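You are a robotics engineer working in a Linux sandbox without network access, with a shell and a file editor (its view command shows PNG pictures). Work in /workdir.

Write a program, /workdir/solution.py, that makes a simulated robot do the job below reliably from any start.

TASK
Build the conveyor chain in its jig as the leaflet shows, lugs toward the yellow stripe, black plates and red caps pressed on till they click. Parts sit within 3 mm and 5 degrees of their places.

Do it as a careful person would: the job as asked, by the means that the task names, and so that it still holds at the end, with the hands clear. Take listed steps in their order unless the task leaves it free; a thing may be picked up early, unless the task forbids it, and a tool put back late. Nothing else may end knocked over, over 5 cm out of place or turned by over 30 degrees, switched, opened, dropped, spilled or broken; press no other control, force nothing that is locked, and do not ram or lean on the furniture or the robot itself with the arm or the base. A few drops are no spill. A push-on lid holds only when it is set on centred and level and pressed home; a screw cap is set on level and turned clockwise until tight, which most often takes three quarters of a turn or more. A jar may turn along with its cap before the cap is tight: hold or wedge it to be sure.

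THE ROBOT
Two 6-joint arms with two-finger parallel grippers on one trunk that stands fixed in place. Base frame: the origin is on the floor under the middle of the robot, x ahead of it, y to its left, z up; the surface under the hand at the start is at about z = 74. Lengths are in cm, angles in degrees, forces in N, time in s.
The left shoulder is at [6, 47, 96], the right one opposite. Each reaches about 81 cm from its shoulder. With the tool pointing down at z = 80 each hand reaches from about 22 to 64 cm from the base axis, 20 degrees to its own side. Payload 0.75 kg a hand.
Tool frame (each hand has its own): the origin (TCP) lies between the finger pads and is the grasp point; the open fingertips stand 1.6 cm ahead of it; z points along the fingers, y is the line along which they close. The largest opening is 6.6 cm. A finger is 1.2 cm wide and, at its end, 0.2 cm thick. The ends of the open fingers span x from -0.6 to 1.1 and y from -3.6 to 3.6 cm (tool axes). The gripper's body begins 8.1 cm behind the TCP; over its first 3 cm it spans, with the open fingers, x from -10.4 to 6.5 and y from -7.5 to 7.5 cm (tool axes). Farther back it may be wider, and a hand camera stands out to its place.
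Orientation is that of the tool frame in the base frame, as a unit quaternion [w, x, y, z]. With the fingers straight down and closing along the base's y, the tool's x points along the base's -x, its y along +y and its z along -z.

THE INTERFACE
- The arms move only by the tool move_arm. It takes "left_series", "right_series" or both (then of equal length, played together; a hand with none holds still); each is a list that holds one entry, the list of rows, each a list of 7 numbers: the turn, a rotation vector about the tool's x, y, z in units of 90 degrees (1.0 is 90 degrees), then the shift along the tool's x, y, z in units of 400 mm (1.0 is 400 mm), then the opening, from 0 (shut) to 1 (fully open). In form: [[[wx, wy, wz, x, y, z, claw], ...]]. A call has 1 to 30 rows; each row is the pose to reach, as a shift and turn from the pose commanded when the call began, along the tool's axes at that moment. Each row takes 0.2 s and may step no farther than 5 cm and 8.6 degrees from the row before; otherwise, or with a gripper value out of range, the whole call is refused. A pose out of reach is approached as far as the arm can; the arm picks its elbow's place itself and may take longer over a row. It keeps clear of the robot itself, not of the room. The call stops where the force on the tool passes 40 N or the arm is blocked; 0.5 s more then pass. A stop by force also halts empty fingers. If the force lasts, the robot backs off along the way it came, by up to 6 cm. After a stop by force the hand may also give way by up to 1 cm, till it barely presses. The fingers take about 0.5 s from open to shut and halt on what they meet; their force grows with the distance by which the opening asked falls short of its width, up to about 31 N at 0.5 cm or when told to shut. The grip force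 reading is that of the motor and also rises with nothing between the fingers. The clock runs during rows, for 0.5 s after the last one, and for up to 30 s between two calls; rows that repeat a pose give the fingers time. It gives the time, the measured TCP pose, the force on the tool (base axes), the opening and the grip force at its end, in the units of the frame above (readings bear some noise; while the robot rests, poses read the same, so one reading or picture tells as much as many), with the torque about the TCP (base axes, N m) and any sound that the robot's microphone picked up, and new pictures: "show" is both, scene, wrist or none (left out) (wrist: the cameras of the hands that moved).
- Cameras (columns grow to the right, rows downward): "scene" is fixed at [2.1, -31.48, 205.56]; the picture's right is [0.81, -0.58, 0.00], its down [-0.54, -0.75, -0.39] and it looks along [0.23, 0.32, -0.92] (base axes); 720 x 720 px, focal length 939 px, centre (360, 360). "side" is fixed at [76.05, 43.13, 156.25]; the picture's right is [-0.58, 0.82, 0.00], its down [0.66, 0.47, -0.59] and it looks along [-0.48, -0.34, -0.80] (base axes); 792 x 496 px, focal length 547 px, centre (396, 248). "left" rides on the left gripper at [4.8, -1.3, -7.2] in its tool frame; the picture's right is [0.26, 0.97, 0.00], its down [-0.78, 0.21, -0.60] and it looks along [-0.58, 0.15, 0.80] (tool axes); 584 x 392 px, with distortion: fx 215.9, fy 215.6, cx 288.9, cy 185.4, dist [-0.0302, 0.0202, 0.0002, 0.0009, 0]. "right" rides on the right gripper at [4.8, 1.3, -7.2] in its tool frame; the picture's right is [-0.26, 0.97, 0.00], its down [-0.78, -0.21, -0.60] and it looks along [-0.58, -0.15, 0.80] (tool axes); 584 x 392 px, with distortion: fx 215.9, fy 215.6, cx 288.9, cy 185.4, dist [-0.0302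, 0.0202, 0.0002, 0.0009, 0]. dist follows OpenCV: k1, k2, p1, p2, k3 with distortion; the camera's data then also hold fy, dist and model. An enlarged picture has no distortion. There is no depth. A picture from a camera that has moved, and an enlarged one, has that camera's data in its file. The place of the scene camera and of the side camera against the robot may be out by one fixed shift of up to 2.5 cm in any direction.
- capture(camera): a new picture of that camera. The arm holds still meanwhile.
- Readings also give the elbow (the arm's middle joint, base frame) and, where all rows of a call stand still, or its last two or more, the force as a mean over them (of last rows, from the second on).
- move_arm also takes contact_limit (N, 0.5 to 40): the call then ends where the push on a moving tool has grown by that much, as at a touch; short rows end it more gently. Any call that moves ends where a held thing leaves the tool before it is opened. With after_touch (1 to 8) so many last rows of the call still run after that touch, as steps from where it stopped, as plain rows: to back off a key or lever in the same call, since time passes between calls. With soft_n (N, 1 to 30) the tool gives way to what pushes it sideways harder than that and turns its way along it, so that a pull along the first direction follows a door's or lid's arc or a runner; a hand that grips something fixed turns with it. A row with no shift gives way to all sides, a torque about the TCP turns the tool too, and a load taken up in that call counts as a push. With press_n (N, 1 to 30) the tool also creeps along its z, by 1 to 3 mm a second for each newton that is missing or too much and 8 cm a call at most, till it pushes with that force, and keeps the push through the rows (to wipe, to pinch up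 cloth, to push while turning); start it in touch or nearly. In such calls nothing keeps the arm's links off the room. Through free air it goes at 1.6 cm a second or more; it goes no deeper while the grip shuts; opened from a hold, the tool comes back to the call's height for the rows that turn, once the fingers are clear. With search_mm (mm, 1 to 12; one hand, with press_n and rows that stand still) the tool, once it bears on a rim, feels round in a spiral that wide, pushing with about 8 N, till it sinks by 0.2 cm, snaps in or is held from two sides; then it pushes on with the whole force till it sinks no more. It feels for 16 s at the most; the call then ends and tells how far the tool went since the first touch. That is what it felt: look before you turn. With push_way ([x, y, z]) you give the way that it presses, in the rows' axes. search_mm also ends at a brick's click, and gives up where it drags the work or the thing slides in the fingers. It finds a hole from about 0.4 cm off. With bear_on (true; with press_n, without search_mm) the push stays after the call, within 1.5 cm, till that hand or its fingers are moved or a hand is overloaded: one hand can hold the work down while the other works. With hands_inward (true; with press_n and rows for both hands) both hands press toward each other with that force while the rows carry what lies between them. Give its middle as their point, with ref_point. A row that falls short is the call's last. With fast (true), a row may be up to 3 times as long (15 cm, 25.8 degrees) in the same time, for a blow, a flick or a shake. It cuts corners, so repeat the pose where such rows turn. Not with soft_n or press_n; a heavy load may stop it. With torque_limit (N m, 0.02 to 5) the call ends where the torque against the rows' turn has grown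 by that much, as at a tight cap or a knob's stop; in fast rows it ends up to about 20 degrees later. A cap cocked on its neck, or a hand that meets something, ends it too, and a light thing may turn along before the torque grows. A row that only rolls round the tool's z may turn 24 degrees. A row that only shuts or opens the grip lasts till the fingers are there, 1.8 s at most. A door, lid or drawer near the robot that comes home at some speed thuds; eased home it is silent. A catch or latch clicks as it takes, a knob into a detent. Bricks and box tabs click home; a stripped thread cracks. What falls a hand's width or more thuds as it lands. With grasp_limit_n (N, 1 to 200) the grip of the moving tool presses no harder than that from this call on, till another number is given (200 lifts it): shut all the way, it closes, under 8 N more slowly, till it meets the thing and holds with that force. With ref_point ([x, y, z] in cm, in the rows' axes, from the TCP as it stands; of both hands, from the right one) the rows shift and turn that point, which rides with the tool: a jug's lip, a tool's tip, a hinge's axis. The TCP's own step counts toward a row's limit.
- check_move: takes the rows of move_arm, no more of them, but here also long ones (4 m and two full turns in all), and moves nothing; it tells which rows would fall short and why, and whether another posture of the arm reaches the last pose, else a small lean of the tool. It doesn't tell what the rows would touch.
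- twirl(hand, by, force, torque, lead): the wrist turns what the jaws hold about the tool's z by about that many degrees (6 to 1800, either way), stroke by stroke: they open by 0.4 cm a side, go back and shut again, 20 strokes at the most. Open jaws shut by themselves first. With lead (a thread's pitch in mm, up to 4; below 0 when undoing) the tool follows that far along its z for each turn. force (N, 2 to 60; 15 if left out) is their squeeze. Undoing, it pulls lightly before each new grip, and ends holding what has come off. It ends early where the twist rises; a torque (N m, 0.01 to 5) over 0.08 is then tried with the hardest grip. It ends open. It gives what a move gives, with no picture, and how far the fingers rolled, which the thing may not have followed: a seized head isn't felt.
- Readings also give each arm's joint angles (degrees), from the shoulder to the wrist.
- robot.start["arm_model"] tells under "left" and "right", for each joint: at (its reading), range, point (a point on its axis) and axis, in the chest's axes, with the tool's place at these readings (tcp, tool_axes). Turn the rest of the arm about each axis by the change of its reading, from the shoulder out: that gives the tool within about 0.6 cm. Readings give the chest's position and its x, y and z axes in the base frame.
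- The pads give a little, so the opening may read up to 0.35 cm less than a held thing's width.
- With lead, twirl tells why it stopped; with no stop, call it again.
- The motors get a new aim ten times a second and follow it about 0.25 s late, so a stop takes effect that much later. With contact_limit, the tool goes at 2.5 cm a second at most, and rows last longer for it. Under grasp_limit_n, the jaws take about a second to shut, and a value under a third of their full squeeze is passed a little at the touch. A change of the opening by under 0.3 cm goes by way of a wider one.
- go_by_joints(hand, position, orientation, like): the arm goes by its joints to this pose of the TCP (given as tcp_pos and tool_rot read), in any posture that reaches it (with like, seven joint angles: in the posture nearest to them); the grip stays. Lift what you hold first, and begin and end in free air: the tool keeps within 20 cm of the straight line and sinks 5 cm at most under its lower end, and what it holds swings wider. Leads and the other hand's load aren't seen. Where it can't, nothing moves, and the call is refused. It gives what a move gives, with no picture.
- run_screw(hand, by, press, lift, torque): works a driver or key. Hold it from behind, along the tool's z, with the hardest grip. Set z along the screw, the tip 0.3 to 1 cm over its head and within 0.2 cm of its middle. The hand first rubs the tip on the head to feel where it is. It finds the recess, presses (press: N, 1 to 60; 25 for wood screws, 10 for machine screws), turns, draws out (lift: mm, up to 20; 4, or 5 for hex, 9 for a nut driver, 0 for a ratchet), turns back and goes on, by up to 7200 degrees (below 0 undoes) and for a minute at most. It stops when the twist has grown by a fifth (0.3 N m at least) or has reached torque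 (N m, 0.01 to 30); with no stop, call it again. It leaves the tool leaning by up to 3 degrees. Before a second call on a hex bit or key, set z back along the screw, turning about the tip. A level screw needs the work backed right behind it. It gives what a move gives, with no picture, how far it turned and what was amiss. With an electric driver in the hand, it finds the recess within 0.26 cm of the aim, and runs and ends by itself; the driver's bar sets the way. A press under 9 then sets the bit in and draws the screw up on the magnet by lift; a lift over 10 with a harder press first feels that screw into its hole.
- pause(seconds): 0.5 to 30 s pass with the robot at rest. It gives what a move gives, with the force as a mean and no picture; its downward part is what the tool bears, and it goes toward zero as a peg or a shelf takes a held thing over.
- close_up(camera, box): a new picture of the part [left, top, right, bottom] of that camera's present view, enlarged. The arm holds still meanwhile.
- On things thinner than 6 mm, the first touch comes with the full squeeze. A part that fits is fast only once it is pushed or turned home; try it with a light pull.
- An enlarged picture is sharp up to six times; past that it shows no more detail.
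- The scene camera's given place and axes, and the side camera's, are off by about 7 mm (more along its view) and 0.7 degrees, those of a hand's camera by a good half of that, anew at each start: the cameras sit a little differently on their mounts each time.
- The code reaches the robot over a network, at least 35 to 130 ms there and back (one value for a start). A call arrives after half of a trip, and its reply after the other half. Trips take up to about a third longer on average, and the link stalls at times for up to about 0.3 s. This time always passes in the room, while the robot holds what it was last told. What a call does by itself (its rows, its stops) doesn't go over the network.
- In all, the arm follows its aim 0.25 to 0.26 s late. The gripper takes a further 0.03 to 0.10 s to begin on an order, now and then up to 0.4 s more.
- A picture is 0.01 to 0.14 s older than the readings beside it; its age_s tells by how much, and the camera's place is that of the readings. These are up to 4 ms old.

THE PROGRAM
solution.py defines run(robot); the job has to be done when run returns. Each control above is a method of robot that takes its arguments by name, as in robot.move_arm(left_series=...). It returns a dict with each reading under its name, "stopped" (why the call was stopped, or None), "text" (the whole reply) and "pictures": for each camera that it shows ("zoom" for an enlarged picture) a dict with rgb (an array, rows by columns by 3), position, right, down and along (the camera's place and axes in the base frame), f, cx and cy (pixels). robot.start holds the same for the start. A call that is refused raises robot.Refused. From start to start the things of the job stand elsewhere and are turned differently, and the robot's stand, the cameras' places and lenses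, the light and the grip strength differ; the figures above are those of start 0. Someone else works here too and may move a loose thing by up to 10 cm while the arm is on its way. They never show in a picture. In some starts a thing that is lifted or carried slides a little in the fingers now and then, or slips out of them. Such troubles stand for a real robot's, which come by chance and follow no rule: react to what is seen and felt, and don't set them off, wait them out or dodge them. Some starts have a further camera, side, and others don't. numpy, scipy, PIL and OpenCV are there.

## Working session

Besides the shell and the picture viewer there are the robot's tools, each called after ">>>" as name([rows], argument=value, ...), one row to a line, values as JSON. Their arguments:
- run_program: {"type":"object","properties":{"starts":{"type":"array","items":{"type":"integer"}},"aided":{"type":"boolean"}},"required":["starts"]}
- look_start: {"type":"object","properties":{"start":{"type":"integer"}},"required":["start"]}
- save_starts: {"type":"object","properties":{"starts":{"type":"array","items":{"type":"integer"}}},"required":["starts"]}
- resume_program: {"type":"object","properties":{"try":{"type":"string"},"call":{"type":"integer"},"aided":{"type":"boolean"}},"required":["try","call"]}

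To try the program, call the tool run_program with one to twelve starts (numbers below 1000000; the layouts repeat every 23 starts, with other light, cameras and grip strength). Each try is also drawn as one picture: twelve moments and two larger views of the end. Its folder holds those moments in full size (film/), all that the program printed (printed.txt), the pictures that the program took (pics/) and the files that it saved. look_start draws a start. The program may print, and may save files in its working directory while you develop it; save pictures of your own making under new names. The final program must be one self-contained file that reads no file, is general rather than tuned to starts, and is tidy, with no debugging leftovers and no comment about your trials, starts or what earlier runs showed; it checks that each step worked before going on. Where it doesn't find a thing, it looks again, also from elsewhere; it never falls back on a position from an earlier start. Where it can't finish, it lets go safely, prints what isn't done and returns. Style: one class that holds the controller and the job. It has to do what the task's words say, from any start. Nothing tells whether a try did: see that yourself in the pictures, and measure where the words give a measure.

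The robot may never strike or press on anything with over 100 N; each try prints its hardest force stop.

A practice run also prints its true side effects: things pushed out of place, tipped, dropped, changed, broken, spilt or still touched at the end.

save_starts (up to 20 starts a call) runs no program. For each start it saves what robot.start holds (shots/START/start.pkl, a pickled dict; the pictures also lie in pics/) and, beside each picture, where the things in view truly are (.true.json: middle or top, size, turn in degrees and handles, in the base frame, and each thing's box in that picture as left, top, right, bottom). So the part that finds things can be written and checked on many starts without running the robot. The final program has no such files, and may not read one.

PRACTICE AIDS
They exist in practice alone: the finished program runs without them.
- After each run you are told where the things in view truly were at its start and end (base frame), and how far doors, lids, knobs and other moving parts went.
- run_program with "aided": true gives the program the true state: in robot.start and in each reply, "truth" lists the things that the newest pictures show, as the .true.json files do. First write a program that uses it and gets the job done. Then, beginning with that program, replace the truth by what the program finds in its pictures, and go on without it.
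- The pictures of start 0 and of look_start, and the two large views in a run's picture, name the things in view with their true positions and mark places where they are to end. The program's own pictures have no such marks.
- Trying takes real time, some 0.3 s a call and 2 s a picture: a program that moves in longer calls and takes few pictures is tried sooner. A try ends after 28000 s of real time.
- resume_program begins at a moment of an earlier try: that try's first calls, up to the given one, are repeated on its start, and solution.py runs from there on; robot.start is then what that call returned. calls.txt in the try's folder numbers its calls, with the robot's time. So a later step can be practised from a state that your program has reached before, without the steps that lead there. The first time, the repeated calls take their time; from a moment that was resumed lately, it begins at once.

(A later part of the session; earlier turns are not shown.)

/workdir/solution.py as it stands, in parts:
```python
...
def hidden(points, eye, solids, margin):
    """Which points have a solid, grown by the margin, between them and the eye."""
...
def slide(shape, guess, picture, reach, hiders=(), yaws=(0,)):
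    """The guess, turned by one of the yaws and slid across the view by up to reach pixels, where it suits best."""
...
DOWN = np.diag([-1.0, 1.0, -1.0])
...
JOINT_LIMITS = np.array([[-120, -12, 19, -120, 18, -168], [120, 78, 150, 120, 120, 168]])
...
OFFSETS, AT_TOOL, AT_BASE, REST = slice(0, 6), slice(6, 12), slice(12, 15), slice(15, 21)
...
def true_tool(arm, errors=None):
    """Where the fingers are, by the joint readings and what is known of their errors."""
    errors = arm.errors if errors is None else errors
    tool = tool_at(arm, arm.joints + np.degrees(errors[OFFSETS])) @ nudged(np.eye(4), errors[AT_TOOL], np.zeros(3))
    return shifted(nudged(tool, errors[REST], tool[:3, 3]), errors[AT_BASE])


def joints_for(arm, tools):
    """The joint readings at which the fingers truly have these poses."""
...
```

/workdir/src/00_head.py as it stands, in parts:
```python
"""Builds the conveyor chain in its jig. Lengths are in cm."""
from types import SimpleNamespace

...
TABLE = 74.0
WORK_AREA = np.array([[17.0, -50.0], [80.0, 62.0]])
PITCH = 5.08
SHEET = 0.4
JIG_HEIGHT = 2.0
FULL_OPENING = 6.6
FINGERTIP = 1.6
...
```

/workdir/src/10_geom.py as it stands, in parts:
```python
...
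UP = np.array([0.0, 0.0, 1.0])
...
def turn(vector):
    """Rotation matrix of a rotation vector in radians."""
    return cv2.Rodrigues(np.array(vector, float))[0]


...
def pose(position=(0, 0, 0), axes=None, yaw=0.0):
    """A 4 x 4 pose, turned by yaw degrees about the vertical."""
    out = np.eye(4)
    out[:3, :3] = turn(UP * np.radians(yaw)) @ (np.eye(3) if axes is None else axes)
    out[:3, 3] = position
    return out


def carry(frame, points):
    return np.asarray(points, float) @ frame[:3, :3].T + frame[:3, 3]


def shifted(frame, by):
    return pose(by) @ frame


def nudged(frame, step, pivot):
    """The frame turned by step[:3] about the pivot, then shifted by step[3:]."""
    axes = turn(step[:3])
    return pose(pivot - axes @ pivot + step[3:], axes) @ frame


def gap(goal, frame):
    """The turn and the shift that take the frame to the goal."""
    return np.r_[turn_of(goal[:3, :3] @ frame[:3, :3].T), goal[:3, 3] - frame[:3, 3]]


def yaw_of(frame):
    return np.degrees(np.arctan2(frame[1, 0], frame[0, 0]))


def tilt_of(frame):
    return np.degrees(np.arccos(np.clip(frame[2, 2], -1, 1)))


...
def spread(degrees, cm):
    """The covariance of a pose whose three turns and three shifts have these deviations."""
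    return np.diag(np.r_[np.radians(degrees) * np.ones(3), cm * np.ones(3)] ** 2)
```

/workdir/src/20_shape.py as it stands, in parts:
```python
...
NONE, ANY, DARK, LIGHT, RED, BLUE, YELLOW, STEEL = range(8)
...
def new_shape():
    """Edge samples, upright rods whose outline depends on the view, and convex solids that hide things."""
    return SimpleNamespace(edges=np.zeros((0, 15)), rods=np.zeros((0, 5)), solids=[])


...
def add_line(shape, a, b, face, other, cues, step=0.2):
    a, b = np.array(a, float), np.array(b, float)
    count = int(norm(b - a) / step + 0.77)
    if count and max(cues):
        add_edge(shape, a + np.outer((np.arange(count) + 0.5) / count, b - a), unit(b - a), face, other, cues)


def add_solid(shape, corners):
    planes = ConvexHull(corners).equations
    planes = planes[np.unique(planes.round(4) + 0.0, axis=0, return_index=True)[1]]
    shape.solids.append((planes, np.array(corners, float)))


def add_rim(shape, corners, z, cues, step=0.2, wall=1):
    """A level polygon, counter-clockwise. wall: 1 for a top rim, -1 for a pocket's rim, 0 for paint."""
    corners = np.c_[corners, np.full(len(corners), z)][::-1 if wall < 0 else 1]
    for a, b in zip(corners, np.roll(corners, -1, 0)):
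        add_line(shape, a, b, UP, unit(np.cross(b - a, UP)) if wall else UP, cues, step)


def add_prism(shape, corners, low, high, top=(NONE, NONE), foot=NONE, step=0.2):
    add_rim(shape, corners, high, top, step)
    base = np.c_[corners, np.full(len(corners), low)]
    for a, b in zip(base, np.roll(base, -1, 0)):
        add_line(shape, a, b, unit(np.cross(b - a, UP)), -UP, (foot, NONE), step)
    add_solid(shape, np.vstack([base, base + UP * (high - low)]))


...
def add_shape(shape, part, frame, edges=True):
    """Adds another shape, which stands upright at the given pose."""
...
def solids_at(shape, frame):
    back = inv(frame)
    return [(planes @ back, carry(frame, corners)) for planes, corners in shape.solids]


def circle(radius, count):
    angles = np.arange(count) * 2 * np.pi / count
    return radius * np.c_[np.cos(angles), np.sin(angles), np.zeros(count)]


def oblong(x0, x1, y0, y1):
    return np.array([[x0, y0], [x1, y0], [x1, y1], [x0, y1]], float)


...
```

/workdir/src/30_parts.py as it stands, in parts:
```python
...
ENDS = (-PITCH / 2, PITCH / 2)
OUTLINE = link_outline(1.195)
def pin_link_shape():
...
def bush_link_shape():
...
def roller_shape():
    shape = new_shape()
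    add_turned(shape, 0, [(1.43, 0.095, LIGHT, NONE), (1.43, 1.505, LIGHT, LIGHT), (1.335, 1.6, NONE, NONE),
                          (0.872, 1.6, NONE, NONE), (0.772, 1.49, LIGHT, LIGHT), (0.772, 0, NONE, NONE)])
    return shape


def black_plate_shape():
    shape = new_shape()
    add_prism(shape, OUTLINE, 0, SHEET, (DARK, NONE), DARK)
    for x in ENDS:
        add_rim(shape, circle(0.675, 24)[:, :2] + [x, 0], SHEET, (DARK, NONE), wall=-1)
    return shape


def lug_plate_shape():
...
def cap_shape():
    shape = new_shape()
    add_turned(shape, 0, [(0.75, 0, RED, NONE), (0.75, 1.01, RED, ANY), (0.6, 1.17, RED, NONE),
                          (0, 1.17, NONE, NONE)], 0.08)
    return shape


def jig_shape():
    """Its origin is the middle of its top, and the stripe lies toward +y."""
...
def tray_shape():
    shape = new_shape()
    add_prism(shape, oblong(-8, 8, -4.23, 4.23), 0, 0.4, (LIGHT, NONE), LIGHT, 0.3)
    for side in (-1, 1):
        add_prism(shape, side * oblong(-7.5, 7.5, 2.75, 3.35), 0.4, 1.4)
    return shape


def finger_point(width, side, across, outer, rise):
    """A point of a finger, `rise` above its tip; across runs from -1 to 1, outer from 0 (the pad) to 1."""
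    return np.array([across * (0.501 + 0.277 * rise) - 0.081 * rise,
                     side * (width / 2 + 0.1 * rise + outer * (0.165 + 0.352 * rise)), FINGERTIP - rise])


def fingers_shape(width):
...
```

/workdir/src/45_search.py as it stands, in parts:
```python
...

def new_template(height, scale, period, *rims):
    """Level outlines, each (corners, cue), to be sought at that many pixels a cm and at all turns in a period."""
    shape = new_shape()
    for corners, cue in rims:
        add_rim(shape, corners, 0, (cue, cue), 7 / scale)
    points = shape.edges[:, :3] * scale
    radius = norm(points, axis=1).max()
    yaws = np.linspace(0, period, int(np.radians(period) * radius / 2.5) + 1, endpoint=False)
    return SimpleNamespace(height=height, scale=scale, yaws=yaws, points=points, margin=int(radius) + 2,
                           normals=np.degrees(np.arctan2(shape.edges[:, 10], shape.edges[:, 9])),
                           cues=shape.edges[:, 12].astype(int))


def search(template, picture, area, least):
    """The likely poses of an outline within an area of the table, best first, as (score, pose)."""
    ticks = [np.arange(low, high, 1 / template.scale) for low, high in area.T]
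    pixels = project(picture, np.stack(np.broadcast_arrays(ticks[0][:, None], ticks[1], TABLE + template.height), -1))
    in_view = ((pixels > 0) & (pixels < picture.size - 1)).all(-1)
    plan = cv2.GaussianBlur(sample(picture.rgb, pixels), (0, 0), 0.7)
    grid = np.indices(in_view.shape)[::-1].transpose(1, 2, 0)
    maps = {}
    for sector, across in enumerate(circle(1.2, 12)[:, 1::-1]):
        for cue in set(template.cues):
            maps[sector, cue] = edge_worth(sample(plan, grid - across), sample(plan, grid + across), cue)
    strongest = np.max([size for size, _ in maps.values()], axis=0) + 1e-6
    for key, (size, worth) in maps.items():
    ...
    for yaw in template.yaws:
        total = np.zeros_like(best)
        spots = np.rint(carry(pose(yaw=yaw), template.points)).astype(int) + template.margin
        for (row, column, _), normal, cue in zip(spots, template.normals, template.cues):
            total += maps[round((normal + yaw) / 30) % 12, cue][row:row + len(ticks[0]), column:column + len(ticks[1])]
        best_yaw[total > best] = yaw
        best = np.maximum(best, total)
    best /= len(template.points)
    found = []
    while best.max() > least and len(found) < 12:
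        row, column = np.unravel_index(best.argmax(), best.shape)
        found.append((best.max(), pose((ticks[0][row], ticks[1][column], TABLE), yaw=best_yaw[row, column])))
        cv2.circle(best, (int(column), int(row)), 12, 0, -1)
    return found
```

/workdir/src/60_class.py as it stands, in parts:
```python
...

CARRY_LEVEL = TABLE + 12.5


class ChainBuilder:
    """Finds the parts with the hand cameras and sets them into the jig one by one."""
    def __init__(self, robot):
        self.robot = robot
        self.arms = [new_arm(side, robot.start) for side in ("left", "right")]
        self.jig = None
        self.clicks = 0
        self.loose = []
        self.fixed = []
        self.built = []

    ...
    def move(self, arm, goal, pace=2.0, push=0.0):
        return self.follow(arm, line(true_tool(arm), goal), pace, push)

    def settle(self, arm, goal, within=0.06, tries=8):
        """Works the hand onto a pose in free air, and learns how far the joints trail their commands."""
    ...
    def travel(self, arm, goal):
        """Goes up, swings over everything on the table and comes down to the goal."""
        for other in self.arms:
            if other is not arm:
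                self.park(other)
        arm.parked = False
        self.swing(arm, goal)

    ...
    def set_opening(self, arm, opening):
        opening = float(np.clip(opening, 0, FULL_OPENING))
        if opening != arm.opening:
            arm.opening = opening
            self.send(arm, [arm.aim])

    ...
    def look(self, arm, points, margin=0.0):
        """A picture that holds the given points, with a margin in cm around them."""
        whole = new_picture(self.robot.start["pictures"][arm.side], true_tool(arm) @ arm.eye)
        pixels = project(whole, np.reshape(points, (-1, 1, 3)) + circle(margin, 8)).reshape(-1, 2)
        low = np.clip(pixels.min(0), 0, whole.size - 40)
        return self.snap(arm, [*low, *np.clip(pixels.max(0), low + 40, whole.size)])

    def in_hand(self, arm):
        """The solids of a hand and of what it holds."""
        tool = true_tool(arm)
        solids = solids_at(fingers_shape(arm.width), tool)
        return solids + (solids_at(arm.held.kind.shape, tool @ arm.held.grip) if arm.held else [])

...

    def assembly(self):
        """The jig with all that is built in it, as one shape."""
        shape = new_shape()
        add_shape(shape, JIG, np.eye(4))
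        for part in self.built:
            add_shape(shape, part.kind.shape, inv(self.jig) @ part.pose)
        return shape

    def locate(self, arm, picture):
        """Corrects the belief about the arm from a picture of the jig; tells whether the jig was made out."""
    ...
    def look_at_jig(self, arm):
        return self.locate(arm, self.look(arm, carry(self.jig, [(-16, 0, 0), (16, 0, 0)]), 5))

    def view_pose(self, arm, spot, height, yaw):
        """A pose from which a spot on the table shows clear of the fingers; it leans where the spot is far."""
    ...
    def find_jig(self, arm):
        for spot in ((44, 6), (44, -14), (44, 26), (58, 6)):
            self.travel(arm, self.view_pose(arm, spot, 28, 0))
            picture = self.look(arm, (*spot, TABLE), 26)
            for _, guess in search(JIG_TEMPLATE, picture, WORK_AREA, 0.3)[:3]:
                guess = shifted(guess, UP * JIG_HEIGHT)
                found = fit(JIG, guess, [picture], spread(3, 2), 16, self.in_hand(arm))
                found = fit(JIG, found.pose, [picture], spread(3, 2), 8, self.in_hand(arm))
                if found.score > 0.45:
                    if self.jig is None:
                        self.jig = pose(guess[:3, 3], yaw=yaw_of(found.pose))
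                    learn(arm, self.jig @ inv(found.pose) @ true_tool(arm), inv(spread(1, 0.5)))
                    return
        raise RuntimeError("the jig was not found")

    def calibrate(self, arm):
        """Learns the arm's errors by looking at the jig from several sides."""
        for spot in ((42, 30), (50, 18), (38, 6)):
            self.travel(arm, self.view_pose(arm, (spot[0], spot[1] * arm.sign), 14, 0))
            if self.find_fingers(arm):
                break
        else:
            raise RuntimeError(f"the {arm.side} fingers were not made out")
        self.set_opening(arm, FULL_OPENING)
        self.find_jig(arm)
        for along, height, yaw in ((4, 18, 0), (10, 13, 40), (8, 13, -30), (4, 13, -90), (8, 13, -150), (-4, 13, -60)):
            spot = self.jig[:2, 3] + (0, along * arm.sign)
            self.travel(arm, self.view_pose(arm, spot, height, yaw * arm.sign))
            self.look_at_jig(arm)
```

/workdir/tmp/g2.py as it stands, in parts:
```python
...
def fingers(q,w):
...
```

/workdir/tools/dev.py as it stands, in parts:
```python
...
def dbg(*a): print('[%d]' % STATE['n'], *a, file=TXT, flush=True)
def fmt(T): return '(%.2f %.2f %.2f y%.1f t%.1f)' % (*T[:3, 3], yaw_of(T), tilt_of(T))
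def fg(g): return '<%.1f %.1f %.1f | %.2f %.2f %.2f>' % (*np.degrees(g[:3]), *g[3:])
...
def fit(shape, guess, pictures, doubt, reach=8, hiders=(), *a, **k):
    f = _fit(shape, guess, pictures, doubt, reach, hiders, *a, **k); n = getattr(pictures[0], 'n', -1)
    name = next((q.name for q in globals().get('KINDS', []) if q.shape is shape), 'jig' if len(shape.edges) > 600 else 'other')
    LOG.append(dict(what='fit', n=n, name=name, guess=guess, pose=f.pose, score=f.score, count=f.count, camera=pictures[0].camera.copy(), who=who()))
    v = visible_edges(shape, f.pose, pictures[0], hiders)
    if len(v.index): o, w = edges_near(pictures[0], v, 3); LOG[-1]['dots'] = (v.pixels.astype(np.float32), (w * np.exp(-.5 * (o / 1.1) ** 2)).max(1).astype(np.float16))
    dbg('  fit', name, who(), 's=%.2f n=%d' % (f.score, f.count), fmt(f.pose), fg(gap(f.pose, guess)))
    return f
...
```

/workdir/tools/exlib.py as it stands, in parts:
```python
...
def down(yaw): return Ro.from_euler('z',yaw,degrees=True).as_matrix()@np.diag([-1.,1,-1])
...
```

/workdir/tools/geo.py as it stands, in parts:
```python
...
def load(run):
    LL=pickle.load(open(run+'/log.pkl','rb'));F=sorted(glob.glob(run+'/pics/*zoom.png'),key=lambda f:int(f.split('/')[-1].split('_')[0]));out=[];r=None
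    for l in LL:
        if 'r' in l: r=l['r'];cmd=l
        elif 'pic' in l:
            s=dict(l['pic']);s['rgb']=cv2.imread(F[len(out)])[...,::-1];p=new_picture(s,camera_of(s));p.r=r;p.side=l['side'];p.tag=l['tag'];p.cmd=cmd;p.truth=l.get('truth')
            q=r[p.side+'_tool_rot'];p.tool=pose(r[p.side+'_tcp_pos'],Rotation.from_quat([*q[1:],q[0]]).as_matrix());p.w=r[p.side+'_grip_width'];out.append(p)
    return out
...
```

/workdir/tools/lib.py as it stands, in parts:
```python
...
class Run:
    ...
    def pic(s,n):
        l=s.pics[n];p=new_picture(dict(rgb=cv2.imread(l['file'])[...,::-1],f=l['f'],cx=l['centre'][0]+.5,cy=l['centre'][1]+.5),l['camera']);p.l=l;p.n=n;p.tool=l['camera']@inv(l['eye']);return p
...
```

View /workdir/tmp/a.jpg

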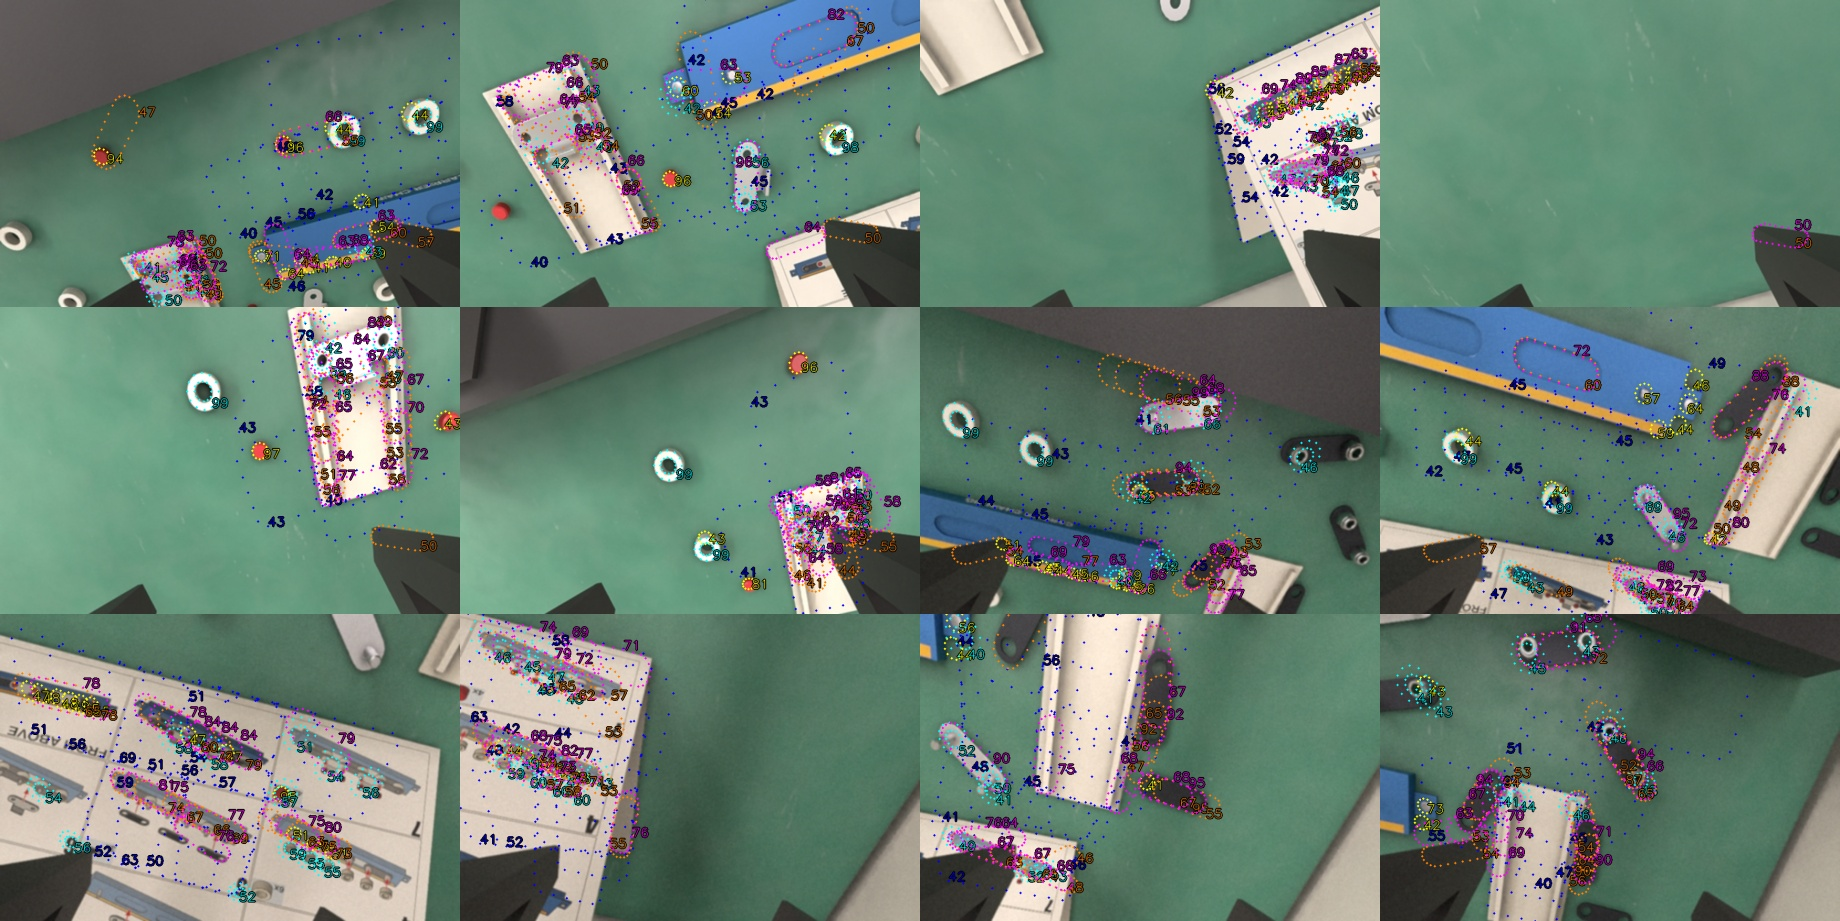

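```bash
cd /workdir && python3 - <<'E'
s=open('src/45_search.py').read()
s=s.replace('''def new_template(height, scale, period, *rims):
    """Level outlines, each (corners, cue), to be sought at that many pixels a cm and at all turns in a period."""
    shape = new_shape()
    for corners, cue in rims:
        add_rim(shape, corners, 0, (cue, cue), 7 / scale)
''','''def new_template(height, scale, swing, *lines):
    """Level lines, each (corners, cue), to be sought at that many pixels a cm, turned by up to `swing` either way."""
    shape = new_shape()
    for corners, cue in lines:
        add_rim(shape, corners, 0, (cue, cue), 7 / scale)
''').replace("np.linspace(0, period, int(np.radians(period) * radius / 2.5) + 1, endpoint=False)","np.linspace(-swing, swing, int(np.radians(swing) * radius * 0.8) + 1, endpoint=False)")
s=s.replace('''def search(template, picture, area, least):
    """The likely poses of an outline within an area of the table, best first, as (score, pose)."""
    ticks = [np.arange(low, high, 1 / template.scale) for low, high in area.T]
''','''def search(template, picture, area, least):
    """Yields the likely poses of an outline within an area of the table, best first."""
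    border = template.margin / template.scale
    ticks = [np.arange(low - border, high + border, 1 / template.scale) for low, high in area.T]
''')
a=s.index("    found = []\n")
s=s[:a]+'''    while best.max() > least:
        row, column = np.unravel_index(best.argmax(), best.shape)
        yield pose((ticks[0][row], ticks[1][column], TABLE), yaw=best_yaw[row, column])
        cv2.circle(best, (int(column), int(row)), max(12, template.margin // 2), 0, -1)


'''
open('src/45_search.py','w').write(s)

s=open('src/20_shape.py').read()
s=s.replace('''    for a, b in zip(corners, np.roll(corners, -1, 0)):
        add_line(shape, a, b, UP,''','''    for a, b in zip(corners, np.roll(corners, -1, 0) if len(corners) > 2 else corners[1:]):
        add_line(shape, a, b, UP,''').replace("A level polygon, counter-clockwise. wall","A level line or counter-clockwise polygon. wall")
s=s.replace('''def circle(radius, count):''','''def clearance(points, solids):
    """About how far each point is from the nearest solid or the room beneath one."""
    least = np.full(np.shape(points)[:-1], np.inf)
    for planes, _ in solids:
        planes = planes[planes[:, 2] > -0.7]
        least = np.minimum(least, (points @ planes[:, :3].T + planes[:, 3]).max(-1))
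    return least


def circle(radius, count):''')
open('src/20_shape.py','w').write(s)

s=open('src/30_parts.py').read()
s=s.replace('''def finger_point(''','''def leaflet_shape():
    """Its origin is the middle of its bottom edge, and it leans back toward +x."""
    shape = new_shape()
    add_solid(shape, [(x, y, z) for x, z in ((0, -1), (0, 0), (15, 26), (20, -1)) for y in (-21.5, 21.5)])
    return shape


def block_solids(corners, low, high):
    shape = new_shape()
    add_prism(shape, corners, low, high)
    return shape.solids


def finger_point(''')
s+='''def hand_points(opening, width):
    """Points on the hand as it shuts from an opening to a width, and the room that each of them needs."""
    points = [finger_point(apart, side, across, outer, rise) for rise in (0, 0.5, 1, 1.6, 2.4, 3.4, 4.6, 6, 8)
              for apart, outer in ((width + 0.1, 0), ((width + opening) / 2, 0.5), (opening, 1))
              for side in (-1, 1) for across in (-1, 0, 1)]
    points += [(x, y * side, z) for side in (-1, 0, 1)
               for x, y, z in ((6.5, 3, -7.2), (2.5, 7.5, -8.1), (-2.5, 7.5, -8.1), (-6.5, 3, -8.1), (-10.4, 3, -8.1))]
    points = np.array(points)
    return points, 0.3 + 0.15 * (FINGERTIP - points[:, 2])


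'''
open('src/30_parts.py','w').write(s)

s=open('src/60_class.py').read()
s=s.replace("for _, guess in search(JIG_TEMPLATE, picture, WORK_AREA, 0.3)[:3]:","for guess in search(JIG_TEMPLATE, picture, WORK_AREA, 0.5):")
s=s.replace("        self.fixed = []\n","        self.leaflet = []\n        self.axes = np.c_[(np.arange(6) - 2.5) * PITCH, np.zeros(6)]\n")
s=s.replace('''        for part in self.built:
            add_shape(shape, part.kind.shape, inv(self.jig) @ part.pose)
''','''        for seat in self.built:
            add_shape(shape, seat.kind.shape, self.seat_pose(seat))
''').replace('''    def assembly(self):''','''    def seat_pose(self, seat):
        """Where a part belongs in the jig, by the axes of the chain's joints as they were last seen."""
        ends = self.axes[seat.joints]
        along = ends[-1] - ends[0]
        return pose((*ends.mean(0), seat.kind.level), yaw=np.degrees(np.arctan2(along[1], along[0])))

    def assembly(self):''')
s=s.replace("(10, 13, 40), (8, 13, -30), (4, 13, -90), (8, 13, -150), (-4, 13, -60)","(10, 13, 40), (-4, 13, -50), (8, 13, -140)")
open('src/60_class.py','w').write(s)
E
cat > src/55_kinds.py <<'E'
# ---------------------------------------------------------------- the kinds of parts and their seats

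def new_kind(name, shape, turns, holds=(), level=0.0, entries=(), clicks=False):
    """A kind of thing, which looks the same at the yaws in `turns`.

    A hold is (gripped point, height of the fingertips, yaw of the hand, width, cost), and gives grasps that lean
    about the line of the grip. `level` is the height of the seated part's underside over the jig's top, and
    `entries` are the heights at which it must be lined up on its way down.
    """
    grasps = []
    for (point, low, yaw, width, cost), flip, lean in product(holds, (0, 180), np.radians(range(-48, 49, 8))):
        depth = (point[2] - low - 0.5 * abs(np.sin(lean))) / np.cos(lean)
        tool = pose(point, DOWN @ turn((0, lean, 0)), yaw + flip) @ pose(UP * (depth - FINGERTIP))
        grasps.append(SimpleNamespace(tool=tool, width=width, cost=cost + 6 * lean ** 2, flush=low == 0,
                                      steady=cost < 3 and abs(lean) < 0.6))
    corners = np.vstack([corners for _, corners in shape.solids])
    return SimpleNamespace(name=name, shape=shape, turns=np.array([pose(yaw=yaw) for yaw in turns]), grasps=grasps,
                           corners=corners, radius=norm(corners[:, :2], axis=1).max(), height=corners[:, 2].max(),
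                           level=level, entries=entries, clicks=clicks)


ROUND = range(0, 360, 20)
PIN_TOP, NECK_TOP, POST_TOP = 3.7, 2.4, 2.0
PIN_LINK = new_kind("pin link", pin_link_shape(), (0, 180), level=-SHEET, entries=[0],
                    holds=[((0, 0, 2.4), 1.4, 90, 5.86, 0), ((0, 0, 0.2), 0, 0, 2.39, 3)]
                    + [((ENDS[1], 0, 1.8), 0.7, yaw, 0.78, 4) for yaw in (0, 45, 90, 135)])
BUSH_LINK = new_kind("bush link", bush_link_shape(), (0, 180), level=0, entries=[PIN_TOP, POST_TOP],
                     holds=[((0, 0, 0.2), 0, 0, 2.39, 0)]
                     + [((ENDS[1], 0, 1.3), 0.55, yaw, 1.48, 3) for yaw in (0, 45, 90, 135)])
ROLLER = new_kind("roller", roller_shape(), ROUND, level=SHEET, entries=[PIN_TOP, NECK_TOP],
                  holds=[((0, 0, 0.9), 0.35, 0, 2.86, 0)])
BLACK_PLATE = new_kind("black plate", black_plate_shape(), (0, 180), level=2.0, entries=[PIN_TOP, NECK_TOP],
                       holds=[((x, 0, 0.2), low, 0, 2.39, 3 * x + 1 + 2 * low) for x in (0, 1.1, 2.2)
                              for low in (0, -0.35)], clicks=True)
LUG_PLATE = new_kind("lug plate", lug_plate_shape(), (0,), level=2.4, entries=[PIN_TOP],
                     holds=[((0, 2.015, 1.3), 0.65, 0, 0.33, 0), ((0, 2.015, 1.3), 0.65, 90, 2.76, 2)])
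CAP = new_kind("cap", cap_shape(), ROUND, level=2.8, entries=[PIN_TOP], holds=[((0, 0, 0.6), 0.22, 0, 1.5, 0)],
               clicks=True)
TRAY = new_kind("tray", tray_shape(), (0, 180))
KINDS = (PIN_LINK, BUSH_LINK, ROLLER, BLACK_PLATE, LUG_PLATE, CAP, TRAY)

# The leaflet's steps in their order, with the chain's joints numbered from 0 to 5 along the jig.
INNER, OUTER = ([0, 1], [2, 3], [4, 5]), ([1, 2], [3, 4])
SEATS = [SimpleNamespace(kind=kind, joints=joints) for kind, places in (
    (PIN_LINK, OUTER), (BUSH_LINK, INNER), (ROLLER, [[k] for k in range(6)]), (BLACK_PLATE, INNER),
    (LUG_PLATE, OUTER), (CAP, [[k] for k in range(1, 5)])) for joints in places]

JIG = jig_shape()
TABLE_TOP = block_solids(oblong(-200, 200, -200, 200), 0, TABLE)
JIG_TEMPLATE = new_template(JIG_HEIGHT, 3, 180, (oblong(-16, 16, -2.975, 2.1), BLUE),
                            (oblong(-15.54, 15.54, 2.1, 2.958), YELLOW))
LEAFLET_TEMPLATE = new_template(0, 1.5, 25, ([(0, 21.1), (0, -21.1)], LIGHT), ([(8, 22), (0, 21.1)], LIGHT),
                                ([(0, -21.1), (8, -22)], LIGHT))
# Outlines to search for, the share of each that must show, and the kinds that it may turn out to be.
SOUGHT = ((new_template(0.4, 4, 90, (oblong(-8, 8, -4.23, 4.23), LIGHT)), 0.65, [TRAY]),
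          (new_template(0.6, 12, 0, (circle(0.78, 12)[:, :2], RED)), 0.78, [CAP]),
          (new_template(1.5, 10, 0, (circle(1.45, 12)[:, :2], LIGHT), (circle(0.78, 12)[::-1, :2], LIGHT)), 0.8,
           [ROLLER]),
          (new_template(0.7, 8, 90, (OUTLINE, DARK)), 0.68, [BUSH_LINK, BLACK_PLATE]),
          (new_template(0.7, 8, 90, (OUTLINE, ANY)), 0.8, [PIN_LINK, LUG_PLATE]))


E
sed -i 's/^from types import SimpleNamespace/from itertools import product\nfrom types import SimpleNamespace/' src/00_head.py
cat > src/65_scan.py <<'E'
    # ------------------------------------------------------------ finding the parts

    def obstacles(self, but=None):
        """The solids of all that stands on the table."""
        solids = self.leaflet + solids_at(self.assembly(), self.jig)
        return sum((solids_at(thing.kind.shape, thing.pose) for thing in self.loose if thing is not but), solids)

    def find_leaflet(self, arm):
        spot = self.jig[:2, 3] + (22, 0)
        self.travel(arm, self.view_pose(arm, spot, 32, -15 * arm.sign))
        picture = self.look(arm, (*spot, TABLE), 32)
        for frame in search(LEAFLET_TEMPLATE, picture, spot + [[-1, -1], [1, 1]], 0.6):
            self.leaflet = solids_at(leaflet_shape(), frame)
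            return

    def identify(self, arm, kinds, guess):
        """Takes a close look at something seen, and notes it if it is one of the kinds."""
        picture = self.look(arm, carry(guess, kinds[0].corners), 1.2)
        hiders = self.in_hand(arm)
        tries = []
        for kind in kinds:
            for yaw in (0, 180) if kind is LUG_PLATE else (0,):
                found = fit(kind.shape, guess @ pose(yaw=yaw), [picture], spread(3, 0.8), 20, hiders)
                tries.append((fit(kind.shape, found.pose, [picture], spread(4, 0.8), 8, hiders), kind))
        found, kind = max(tries, key=lambda one: one[0].score)
        if found.score > 0.52 and -1 < found.pose[2, 3] - TABLE < 3:
            self.loose.append(SimpleNamespace(kind=kind, pose=resting(kind, found.pose, 0.5), misses=[]))

    def scan(self, arm, spot, leeway=0.0):
        """Looks over the table around a spot and notes the things there that are not known yet."""
        self.set_opening(arm, FULL_OPENING)
        self.travel(arm, self.view_pose(arm, spot, 32, 0))
        area = np.array(spot) + [[-11, -14], [11, 14]]
        picture = self.look(arm, np.c_[oblong(*area.T.ravel()), [TABLE] * 4], 4)
        for template, least, kinds in SOUGHT:
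            for guess in search(template, picture, area, least - leeway):
                middle = guess[None, :3, 3] + UP * 0.3
                known = [solid for thing in self.loose if (thing.kind is TRAY) == (kinds[0] is TRAY)
                         for solid in solids_at(thing.kind.shape, thing.pose)]
                if not hidden(middle, picture.camera[:3, 3], known + self.leaflet + solids_at(JIG, self.jig), 0.3)[0]:
                    self.identify(arm, kinds, guess)

    def survey(self, arm, leeway=0.0):
        """Scans an arm's half of the table."""
        for ahead, aside in ((-14, 12), (2, 12), (18, 12), (18, 36), (2, 36), (-14, 36)):
            self.scan(arm, self.jig[:2, 3] + (ahead, aside * arm.sign), leeway)

    def sight(self, arm, part):
        """Measures a loose part's pose afresh; tells whether it is still there."""
        picture = self.look(arm, carry(part.pose, part.kind.corners), 1.5)
        shape, hiders = part.kind.shape, self.in_hand(arm)
        doubt = spread(3 if part.kind.radius > 2 else 0.5, 0.4)
        found = fit(shape, part.pose, [picture], doubt, 14, hiders)
        if found.score < 0.65:
            start = slide(shape, part.pose, picture, 60, hiders, (-5, 0, 5))
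            start = fit(shape, start, [picture], doubt, 20, hiders).pose
            found = max(found, fit(shape, start, [picture], doubt, 8, hiders), key=lambda one: one.score)
        if found.score > 0.45:
            part.pose = resting(part.kind, found.pose, 0)
        return found.score > 0.45

E
cat >> src/55_kinds.py <<'E'
def resting(kind, frame, play):
    """A measured pose, set level if it nearly is, and then down on the table if that is within the play."""
    if tilt_of(frame) > (2 if kind is BLACK_PLATE or kind is LUG_PLATE else 4):
        return frame
    frame = pose(frame[:3, 3], yaw=yaw_of(frame))
    if frame[2, 3] < TABLE + play and play:
        frame[2, 3] = TABLE
    return frame


E
cat > src/70_plan.py <<'E'
    # ------------------------------------------------------------ choosing arm and grasp

    def strain(self, arm, tools):
        """A cost for each pose that grows toward the joints' limits and is infinite beyond them."""
        raised = np.array(tools)
        raised[..., 2, 3] = CARRY_LEVEL
        joints = joints_for(arm, [tools, raised])
        room = np.minimum(joints - JOINT_LIMITS[0], JOINT_LIMITS[1] - joints).min((0, -1))
        return np.where(room > 0, 2 * np.exp(-np.abs(room) / 8), np.inf)

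    def crowding(self, part, frame, slack):
        """A cost for each turn and grasp of a part at a pose, by how near the hand comes to other things."""
        edge = 18.5 + np.mean([arm.errors[AT_BASE][0] for arm in self.arms])
        solids = self.obstacles(part) + block_solids(oblong(-50, edge, -60, 60), 0, 83) + TABLE_TOP
        solids = [solid for solid in solids if clearance(frame[:3, 3], [solid]) < 17]
        costs = []
        for grasp in part.kind.grasps:
            points, needed = hand_points(min(grasp.width + slack, FULL_OPENING), grasp.width)
            points = np.array([carry(tool, points) for tool in frame @ part.kind.turns @ grasp.tool])
            costs.append(6 * np.maximum(1 - clearance(points + UP * 0.3, solids) / needed, 0).max(1) ** 2)
        return np.array(costs).T

    def free_spots(self, part):
        """Poses on the table, with room all round, at which a part could be set down."""
        spots = np.array([(*self.jig[:2, 3] + step, TABLE) for step in product(range(-15, 16, 3), range(-30, 31, 3))])
        room = clearance(spots - UP * 10, self.obstacles(part)) - part.kind.radius
        keep = (room > min(3, room.max() - 1)) & (spots[:, 0] > 27)
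        yaws = range(0, 360 // len(part.kind.turns), 30)
        return np.array([pose(spot, yaw=yaw) for spot in spots[keep] for yaw in yaws])

    def plan(self, part, seat):
        """The cheapest next move for a part: into its seat, or to a spot from which it can get there."""
        kind = part.kind
        tools = kind.turns[:, None] @ np.array([grasp.tool for grasp in kind.grasps])
        own = np.array([grasp.cost for grasp in kind.grasps])
        home = self.jig @ self.seat_pose(seat)
        at_home = self.crowding(part, home, 0.7) + [0 if grasp.steady else np.inf for grasp in kind.grasps]
        at_part = np.array([self.crowding(part, part.pose, slack) + 0.5 / slack for slack in SLACKS])
        for missed in part.misses:
            at_part += 3 * np.exp(-norm((part.pose @ tools - missed).reshape(*tools.shape[:2], -1), axis=-1))
        takes = [at_part + self.strain(arm, part.pose @ tools) + own for arm in self.arms]
        seats = [at_home + self.strain(arm, home @ tools) for arm in self.arms]
        goals, gives = home[None], [cost[None] for cost in seats]
        if min((take.min((0, 1)) + cost.min(0)).min() for take, cost in zip(takes, seats)) > DETOUR:
            spots = self.free_spots(part)
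            at_spots = [self.strain(arm, spots[:, None, None] @ tools) for arm in self.arms]
            onward = np.min([(there.min(1) + own + cost.min(0)).min(1) for there, cost in zip(at_spots, seats)], axis=0)
            onward += DETOUR + 0.02 * norm(spots[:, :3, 3] - home[:3, 3], axis=1)
            goals = np.vstack([goals, spots])
            gives = [np.vstack([give, there + onward[:, None, None]]) for give, there in zip(gives, at_spots)]
        totals = np.array([take.min((0, 1)) + give.min((0, 1)) for take, give in zip(takes, gives)])
        side, index = least_at(totals)
        slack, turned = least_at(takes[side][..., index])
        goal, goal_turned = least_at(gives[side][..., index])
        return SimpleNamespace(cost=totals.min(), arm=self.arms[side], part=part, grasp=kind.grasps[index],
                               slack=SLACKS[slack], turn=kind.turns[turned], goal=goals[goal],
                               goal_turn=kind.turns[goal_turned], seats=goal == 0)

E
cat > src/75_handle.py <<'E'
    # ------------------------------------------------------------ handling a part

    def pick(self, plan):
        """Takes the part, over which the hand stands."""
        arm, part, grasp = plan.arm, plan.part, plan.grasp
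        tool = plan.turn @ grasp.tool
        top = min(part.kind.height - grasp.tool[2, 3] + FINGERTIP, 3) + 0.5
        self.settle(arm, shifted(part.pose @ tool, UP * max(top, 1.2)), 0.2)
        if not self.sight(arm, part):
            raise RuntimeError(f"the {part.kind.name} was lost from sight")
        part.misses.append(part.pose @ tool)
        room = (arm.opening - grasp.width) / 2
        self.settle(arm, shifted(part.pose @ tool, UP * max(top, 1.2)), room / 3)
        self.settle(arm, shifted(part.pose @ tool, UP * 0.25 * grasp.flush), 0.09, 5)
        if grasp.flush:
            self.move(arm, shifted(part.pose @ tool, -UP * 0.05), push=2)
        before = true_tool(arm)
        self.set_opening(arm, 0)
        if abs(arm.width + 0.15 - grasp.width) > 0.35 or arm.width < 0.03:
            self.set_opening(arm, grasp.width + plan.slack)
            raise RuntimeError(f"the fingers missed the {part.kind.name}")
        part.grip = inv(before) @ part.pose @ plan.turn
        part.grip[1, 3] = inv(grasp.tool)[1, 3]
        arm.held = part
        self.move(arm, shifted(before, UP * 2.5))
        self.watch_held(arm, self.look(arm, carry(true_tool(arm) @ part.grip, part.kind.corners), 1.5))

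    def watch_held(self, arm, picture):
        """Measures how the held part sits in the fingers."""
        part, tool = arm.held, true_tool(arm)
        shape, guess = part.kind.shape, tool @ part.grip
        hiders, tips = solids_at(fingers_shape(arm.width), tool), carry(tool, UP)
        doubt = spread(2 if part.kind.radius > 2 else 1, 0.12)
        found = fit(shape, guess, [picture], doubt, 10, hiders, tips)
        for swing in (0, -10, 10, -20, 20, -35, 35):
            if found.score < 0.6:
                start = nudged(guess, np.r_[tool[:3, 1] * np.radians(swing), 0, 0, 0], tips)
                start = fit(shape, slide(shape, start, picture, 40, hiders), [picture], doubt * 9, 20, hiders).pose
                found = max(found, fit(shape, start, [picture], doubt, 8, hiders), key=lambda one: one.score)
        if found.score < 0.4:
            raise RuntimeError(f"the {part.kind.name} was not made out in the fingers")
        part.grip = inv(tool) @ found.pose

    def let_go(self, arm, slack=0.9):
        part, arm.held = arm.held, None
        part.pose = true_tool(arm) @ part.grip
        self.set_opening(arm, arm.width + slack)

    def set_down(self, arm, goal):
        """Stands the held part on the table."""
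        part = arm.held
        self.travel(arm, shifted(goal @ inv(part.grip), UP * 2.5))
        self.watch_held(arm, self.look(arm, carry(true_tool(arm) @ part.grip, part.kind.corners), 1.5))
        self.settle(arm, shifted(goal @ inv(part.grip), UP * 0.6), 0.25, 3)
        self.move(arm, shifted(goal @ inv(part.grip), -UP * 0.15), push=2)
        self.let_go(arm, 1.4)
        part.pose, part.misses = goal, []

    def watch_seat(self, arm, seat, height):
        """Looks at a seat, and at the part held over it; measures the axes of the joints there."""
        home = self.jig @ self.seat_pose(seat)
        points = carry(home, seat.kind.corners)
        picture = self.look(arm, [points, points + UP * (height - seat.kind.level)], 5.5 - 0.9 * seat.kind.radius)
        if arm.held:
            self.watch_held(arm, picture)
        if not self.locate(arm, picture):
            if not self.look_at_jig(arm):
                raise RuntimeError("the jig was not made out")
            picture.camera = true_tool(arm) @ arm.eye
        for joint in seat.joints:
            shape = self.assembly()
            shape.edges, shape.rods = (rows[(norm(rows[:, :2] - self.axes[joint], axis=1) < 0.76) & (rows[:, 2] > 1)]
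                                       for rows in (shape.edges, shape.rods))
            found = fit(shape, self.jig, [picture], spread(0.001, [0.04, 0.04, 0.001]), 6, self.in_hand(arm))
            if found.score > 0.45 and found.count > 12:
                middle = np.array([(joint - 2.5) * PITCH, 0])
                seen = self.axes[joint] + (inv(self.jig) @ found.pose)[:2, 3]
                self.axes[joint] = np.clip(seen, middle - 0.2, middle + 0.2)
        return picture

    def line_up(self, arm, seat, turned, height):
        """Brings the held part to a height right over its seat, and gives the hand's pose for that."""
        for _ in range(4):
            goal = shifted(self.jig @ self.seat_pose(seat) @ turned, UP * (height - seat.kind.level))
            self.settle(arm, goal @ inv(arm.held.grip))
            self.watch_seat(arm, seat, height)
            goal = shifted(self.jig @ self.seat_pose(seat) @ turned, UP * (height - seat.kind.level))
            if norm(gap(goal, true_tool(arm) @ arm.held.grip) * [2, 2, 2, 1, 1, 0.4]) < 0.1:
                break
        return goal @ inv(arm.held.grip)

    def height_of(self, seat, frame):
        """How high over the jig's top the higher end of a part is."""
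        ends = ENDS if len(seat.joints) > 1 else [0]
        return carry(inv(self.jig) @ frame, [(x, 0, 0) for x in ends])[:, 2].max()

    def insert(self, arm, seat, turned):
        """Lowers the held part into its seat and lets go."""
        part, kind = arm.held, seat.kind
        over = kind.entries[0] + 2
        goal = shifted(self.jig @ self.seat_pose(seat) @ turned, UP * (over - kind.level))
        self.travel(arm, goal @ inv(part.grip))
        self.look_at_jig(arm)
        self.watch_seat(arm, seat, over)
        for entry in kind.entries:
            for attempt in range(8):
                goal = self.line_up(arm, seat, turned, entry + 0.25)
                self.move(arm, shifted(goal, -UP * 0.65), push=2)
                self.watch_seat(arm, seat, entry)
                height = self.height_of(seat, true_tool(arm) @ part.grip)
                dbg('ENTRY', kind.name, seat.joints, entry, attempt, 'h=%.2f' % height, fg(gap(inv(self.jig) @ true_tool(arm) @ part.grip, self.seat_pose(seat) @ turned)), 'clicks', self.clicks)
                if height < entry - 0.2:
                    break
            else:
                raise RuntimeError(f"the {kind.name} did not go on")
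        goal = shifted(true_tool(arm), UP * (kind.level - height))
        for push in (5, 12, 20, 28) if kind.clicks else (4,):
            self.move(arm, goal, 0.7, push)
            self.watch_seat(arm, seat, kind.level)
            dbg('PUSH', push, 'h=%.2f' % self.height_of(seat, true_tool(arm) @ part.grip), 'clicks', self.clicks)
            if self.clicks:
                break
        self.clicks = 0
        self.move(arm, true_tool(arm))
        self.let_go(arm)
        self.move(arm, shifted(true_tool(arm), UP * 3.5))
        self.loose = [thing for thing in self.loose if thing is not part]
        self.built.append(seat)
        picture = self.watch_seat(arm, seat, kind.level)
        found = fit(kind.shape, self.jig @ self.seat_pose(seat), [picture], spread(2, 0.3), 10, self.in_hand(arm))
        dbg('SEATED', kind.name, seat.joints, '%.2f' % found.score, fmt(inv(self.jig) @ found.pose), (self.axes - np.c_[(np.arange(6) - 2.5) * PITCH, np.zeros(6)])[seat.joints].ravel())

E
cat > src/80_job.py <<'E'
    # ------------------------------------------------------------ the job

    def approach(self, seat):
        """Chooses a part for a seat and brings a hand over it; gives the plan once the part was seen there."""
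        parts = [thing for thing in self.loose if thing.kind is seat.kind]
        if not parts:
            raise RuntimeError(f"no {seat.kind.name} was found")
        plan = min((self.plan(part, seat) for part in parts), key=lambda one: one.cost - 0.03 * one.part.pose[1, 3])
        dbg('PLAN', seat.kind.name, seat.joints, plan.arm.side, 'cost %.1f' % plan.cost, fmt(plan.part.pose), 'tool', fmt(plan.part.pose @ plan.turn @ plan.grasp.tool @ pose(axes=DOWN)), 'w', plan.grasp.width, plan.slack, plan.seats, fmt(plan.goal))
        self.set_opening(plan.arm, plan.grasp.width + plan.slack)
        self.travel(plan.arm, shifted(plan.part.pose @ plan.turn @ plan.grasp.tool, UP * 6))
        if not self.sight(plan.arm, plan.part):
            raise RuntimeError(f"the {seat.kind.name} is gone")
        return plan

    def work(self):
        for arm in self.arms[::-1]:
            self.calibrate(arm)
            if not self.leaflet:
                self.find_leaflet(arm)
            self.survey(arm)
        for thing in self.loose: dbg('FOUND', thing.kind.name, fmt(thing.pose))
        print([sum(t.kind is k for t in self.loose) for k in KINDS])
        for seat in SEATS:
            for attempt in range(4):
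                try:
                    plan = self.approach(seat)
                    self.pick(plan)
                    if plan.seats:
                        self.insert(plan.arm, seat, plan.goal_turn)
                        break
                    self.set_down(plan.arm, plan.goal @ plan.goal_turn)
                except RuntimeError as error:
                    print(STATE['n'], error)
                    if any(arm.held for arm in self.arms): return
            else:
                return


def run(robot):
    ChainBuilder(robot).work()
E
python3 - <<'E'
s=open('/workdir/src/10_geom.py').read()
s+='''def least_at(costs):
    return np.unravel_index(costs.argmin(), costs.shape)


'''
open('/workdir/src/10_geom.py','w').write(s)
s=open('/workdir/src/60_class.py').read()
s=s.replace("CARRY_LEVEL = TABLE + 12.5\n","CARRY_LEVEL = TABLE + 12.5\nSLACKS = (1.4, 0.6)\nDETOUR = 4.0\n")
open('/workdir/src/60_class.py','w').write(s)
E
cat > mk <<'E'
#!/bin/sh
cd /workdir; cat src/*.py tools/dev.py $1 > solution.py
E
chmod +x mk; ./mk
cat > tmp/t2.py <<'E'
exec(open('/workdir/tools/lib.py').read())
R=Run('009');print([fmt(f) for f in search(LEAFLET_TEMPLATE,R.pic(68),np.array([[59,7],[61,9]]),.6)])
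names={'pin link':PIN_LINK,'lug plate':LUG_PLATE,'bush link':BUSH_LINK,'white chain roller':ROLLER,'red pin cap':CAP}
import re
txt="pin link middle [21.0, 23.7, 76.1], turned 110.0 degrees; lug plate middle [37.2, -19.3, 76.4], turned -90.0 degrees; pin link middle [48.0, 27.8, 76.1], turned -128.0 degrees; lug plate middle [47.5, -2.8, 75.0], turned -14.0 degrees; bush link middle [27.7, 45.9, 75.2], turned -131.0 degrees; bush link middle [27.5, 24.2, 75.2], turned -71.0 degrees; bush link middle [20.5, 38.0, 75.2], turned -72.0 degrees; white chain roller middle [26.3, 3.7, 74.8], turned -109.0 degrees; white chain roller middle [46.2, 6.4, 74.8], turned 8.0 degrees; white chain roller middle [26.6, -33.4, 74.8], turned 9.0 degrees; white chain roller middle [48.8, 16.5, 74.8], turned 18.0 degrees; white chain roller middle [27.2, 10.9, 74.8], turned -121.0 degrees; white chain roller middle [36.1, -32.3, 74.8], turned 179.0 degrees; red pin cap middle [21.9, -19.8, 74.6], turned 177.0 degrees; red pin cap middle [44.7, -10.9, 74.6], turned -132.0 degrees; red pin cap middle [42.3, -28.8, 74.6], turned 1.0 degrees"
B=ChainBuilder(SimpleNamespace(start=pickle.load(open('/workdir/shots/9/start.pkl','rb'))));B.jig=pose((37.5,10,76),yaw=-90)
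for n,p,y in re.findall(r'([a-z ]+) middle (\[.*?\]), turned (\S+)',txt):
    k=names[n.strip()];p=eval(p);B.loose.append(SimpleNamespace(kind=k,pose=pose((p[0],p[1],max(74,p[2]-k.height/2-.1)),yaw=float(y)),misses=[]))
for seat in SEATS:
    while True:
        parts=[t for t in B.loose if t.kind is seat.kind];t=time.time()
        if not parts: break
        plan=min((B.plan(part, seat) for part in parts), key=lambda one: one.cost - 0.03 * one.part.pose[1, 3])
        print(seat.kind.name, seat.joints, plan.arm.side, 'cost %.1f' % plan.cost, fmt(plan.part.pose @ plan.turn @ plan.grasp.tool @ pose(axes=DOWN)), 'w', plan.grasp.width, plan.slack, plan.seats, fmt(plan.goal@plan.goal_turn@ plan.grasp.tool @ pose(axes=DOWN)),'%.1fs'%(time.time()-t))
        if plan.seats: B.loose=[t for t in B.loose if t is not plan.part];break
        plan.part.pose=plan.goal
    B.built.append(seat)
E
python3 tmp/t2.py
```

```text
['(56.33 15.67 74.00 y4.2 t0.0)', '(73.00 8.33 74.00 y0.0 t0.0)']
pin link [1, 2] left cost 0.4 (48.00 27.80 77.00 y-38.0 t0.0) w 5.86 1.4 True (37.50 15.08 78.60 y0.0 t0.0) 0.8s
pin link [3, 4] left cost 2.1 (21.28 23.80 77.07 y20.0 t24.0) w 5.86 1.4 True (37.20 4.92 78.67 y180.0 t24.0) 0.4s
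bush link [0, 1] left cost 1.1 (27.98 46.22 75.68 y49.0 t16.0) w 2.39 1.4 True (37.50 19.74 77.68 y-90.0 t16.0) 1.2s
bush link [2, 3] left cost 0.8 (27.57 24.01 75.65 y-71.0 t8.0) w 2.39 1.4 True (37.50 10.20 77.65 y90.0 t8.0) 0.9s
bush link [4, 5] left cost 9.5 (21.54 35.67 76.23 y18.0 t16.0) w 1.48 1.4 False (47.17 26.04 76.23 y-120.0 t16.0) 0.5s
bush link [4, 5] left cost 0.9 (49.32 25.10 75.65 y-30.0 t8.0) w 2.39 1.4 True (37.50 0.04 77.65 y-90.0 t8.0) 0.3s
roller [0] left cost 0.6 (48.64 16.51 76.00 y178.0 t8.0) w 2.86 1.4 True (37.55 22.55 78.40 y-70.0 t8.0) 3.3s
roller [1] left cost 0.5 (27.20 10.90 75.95 y-41.0 t0.0) w 2.86 1.4 True (37.50 17.62 78.35 y-50.0 t0.0) 3.1s
roller [2] left cost 0.6 (26.43 3.78 76.00 y-149.0 t8.0) w 2.86 1.4 True (37.37 12.46 78.40 y30.0 t8.0) 1.8s
roller [3] left cost 0.9 (46.15 6.55 76.00 y108.0 t8.0) w 2.86 1.4 True (37.50 7.62 78.40 y90.0 t8.0) 1.7s
roller [4] right cost 0.9 (36.25 -32.25 76.00 y19.0 t8.0) w 2.86 1.4 True (37.37 2.30 78.40 y-150.0 t8.0) 0.7s
roller [5] right cost 0.9 (26.74 -33.32 76.00 y29.0 t8.0) w 2.86 1.4 True (37.50 -2.86 78.40 y-90.0 t8.0) 0.3s
lug plate [1, 2] left cost 2.6 (47.70 -0.77 76.33 y166.0 t16.0) w 0.33 1.4 True (39.52 15.37 80.73 y90.0 t16.0) 0.5s
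lug plate [3, 4] right cost 1.5 (39.22 -19.59 77.64 y-90.0 t16.0) w 0.33 1.4 True (39.52 4.63 80.73 y-90.0 t16.0) 0.1s
cap [1] right cost 5.3 (44.52 -10.92 75.87 y-172.0 t8.0) w 1.5 1.4 False (28.36 3.88 75.87 y-140.0 t8.0) 2.5s
cap [1] left cost 0.5 (28.50 4.00 75.82 y80.0 t0.0) w 1.5 1.4 True (37.50 17.62 80.62 y-50.0 t0.0) 1.9s
cap [2] right cost 2.7 (22.45 -19.63 75.89 y17.0 t24.0) w 1.5 1.4 True (37.13 12.10 80.69 y-130.0 t24.0) 0.6s
cap [3] right cost 1.4 (42.23 -28.44 75.90 y-79.0 t16.0) w 1.5 1.4 True (37.26 7.18 80.70 y50.0 t16.0) 0.3s
```

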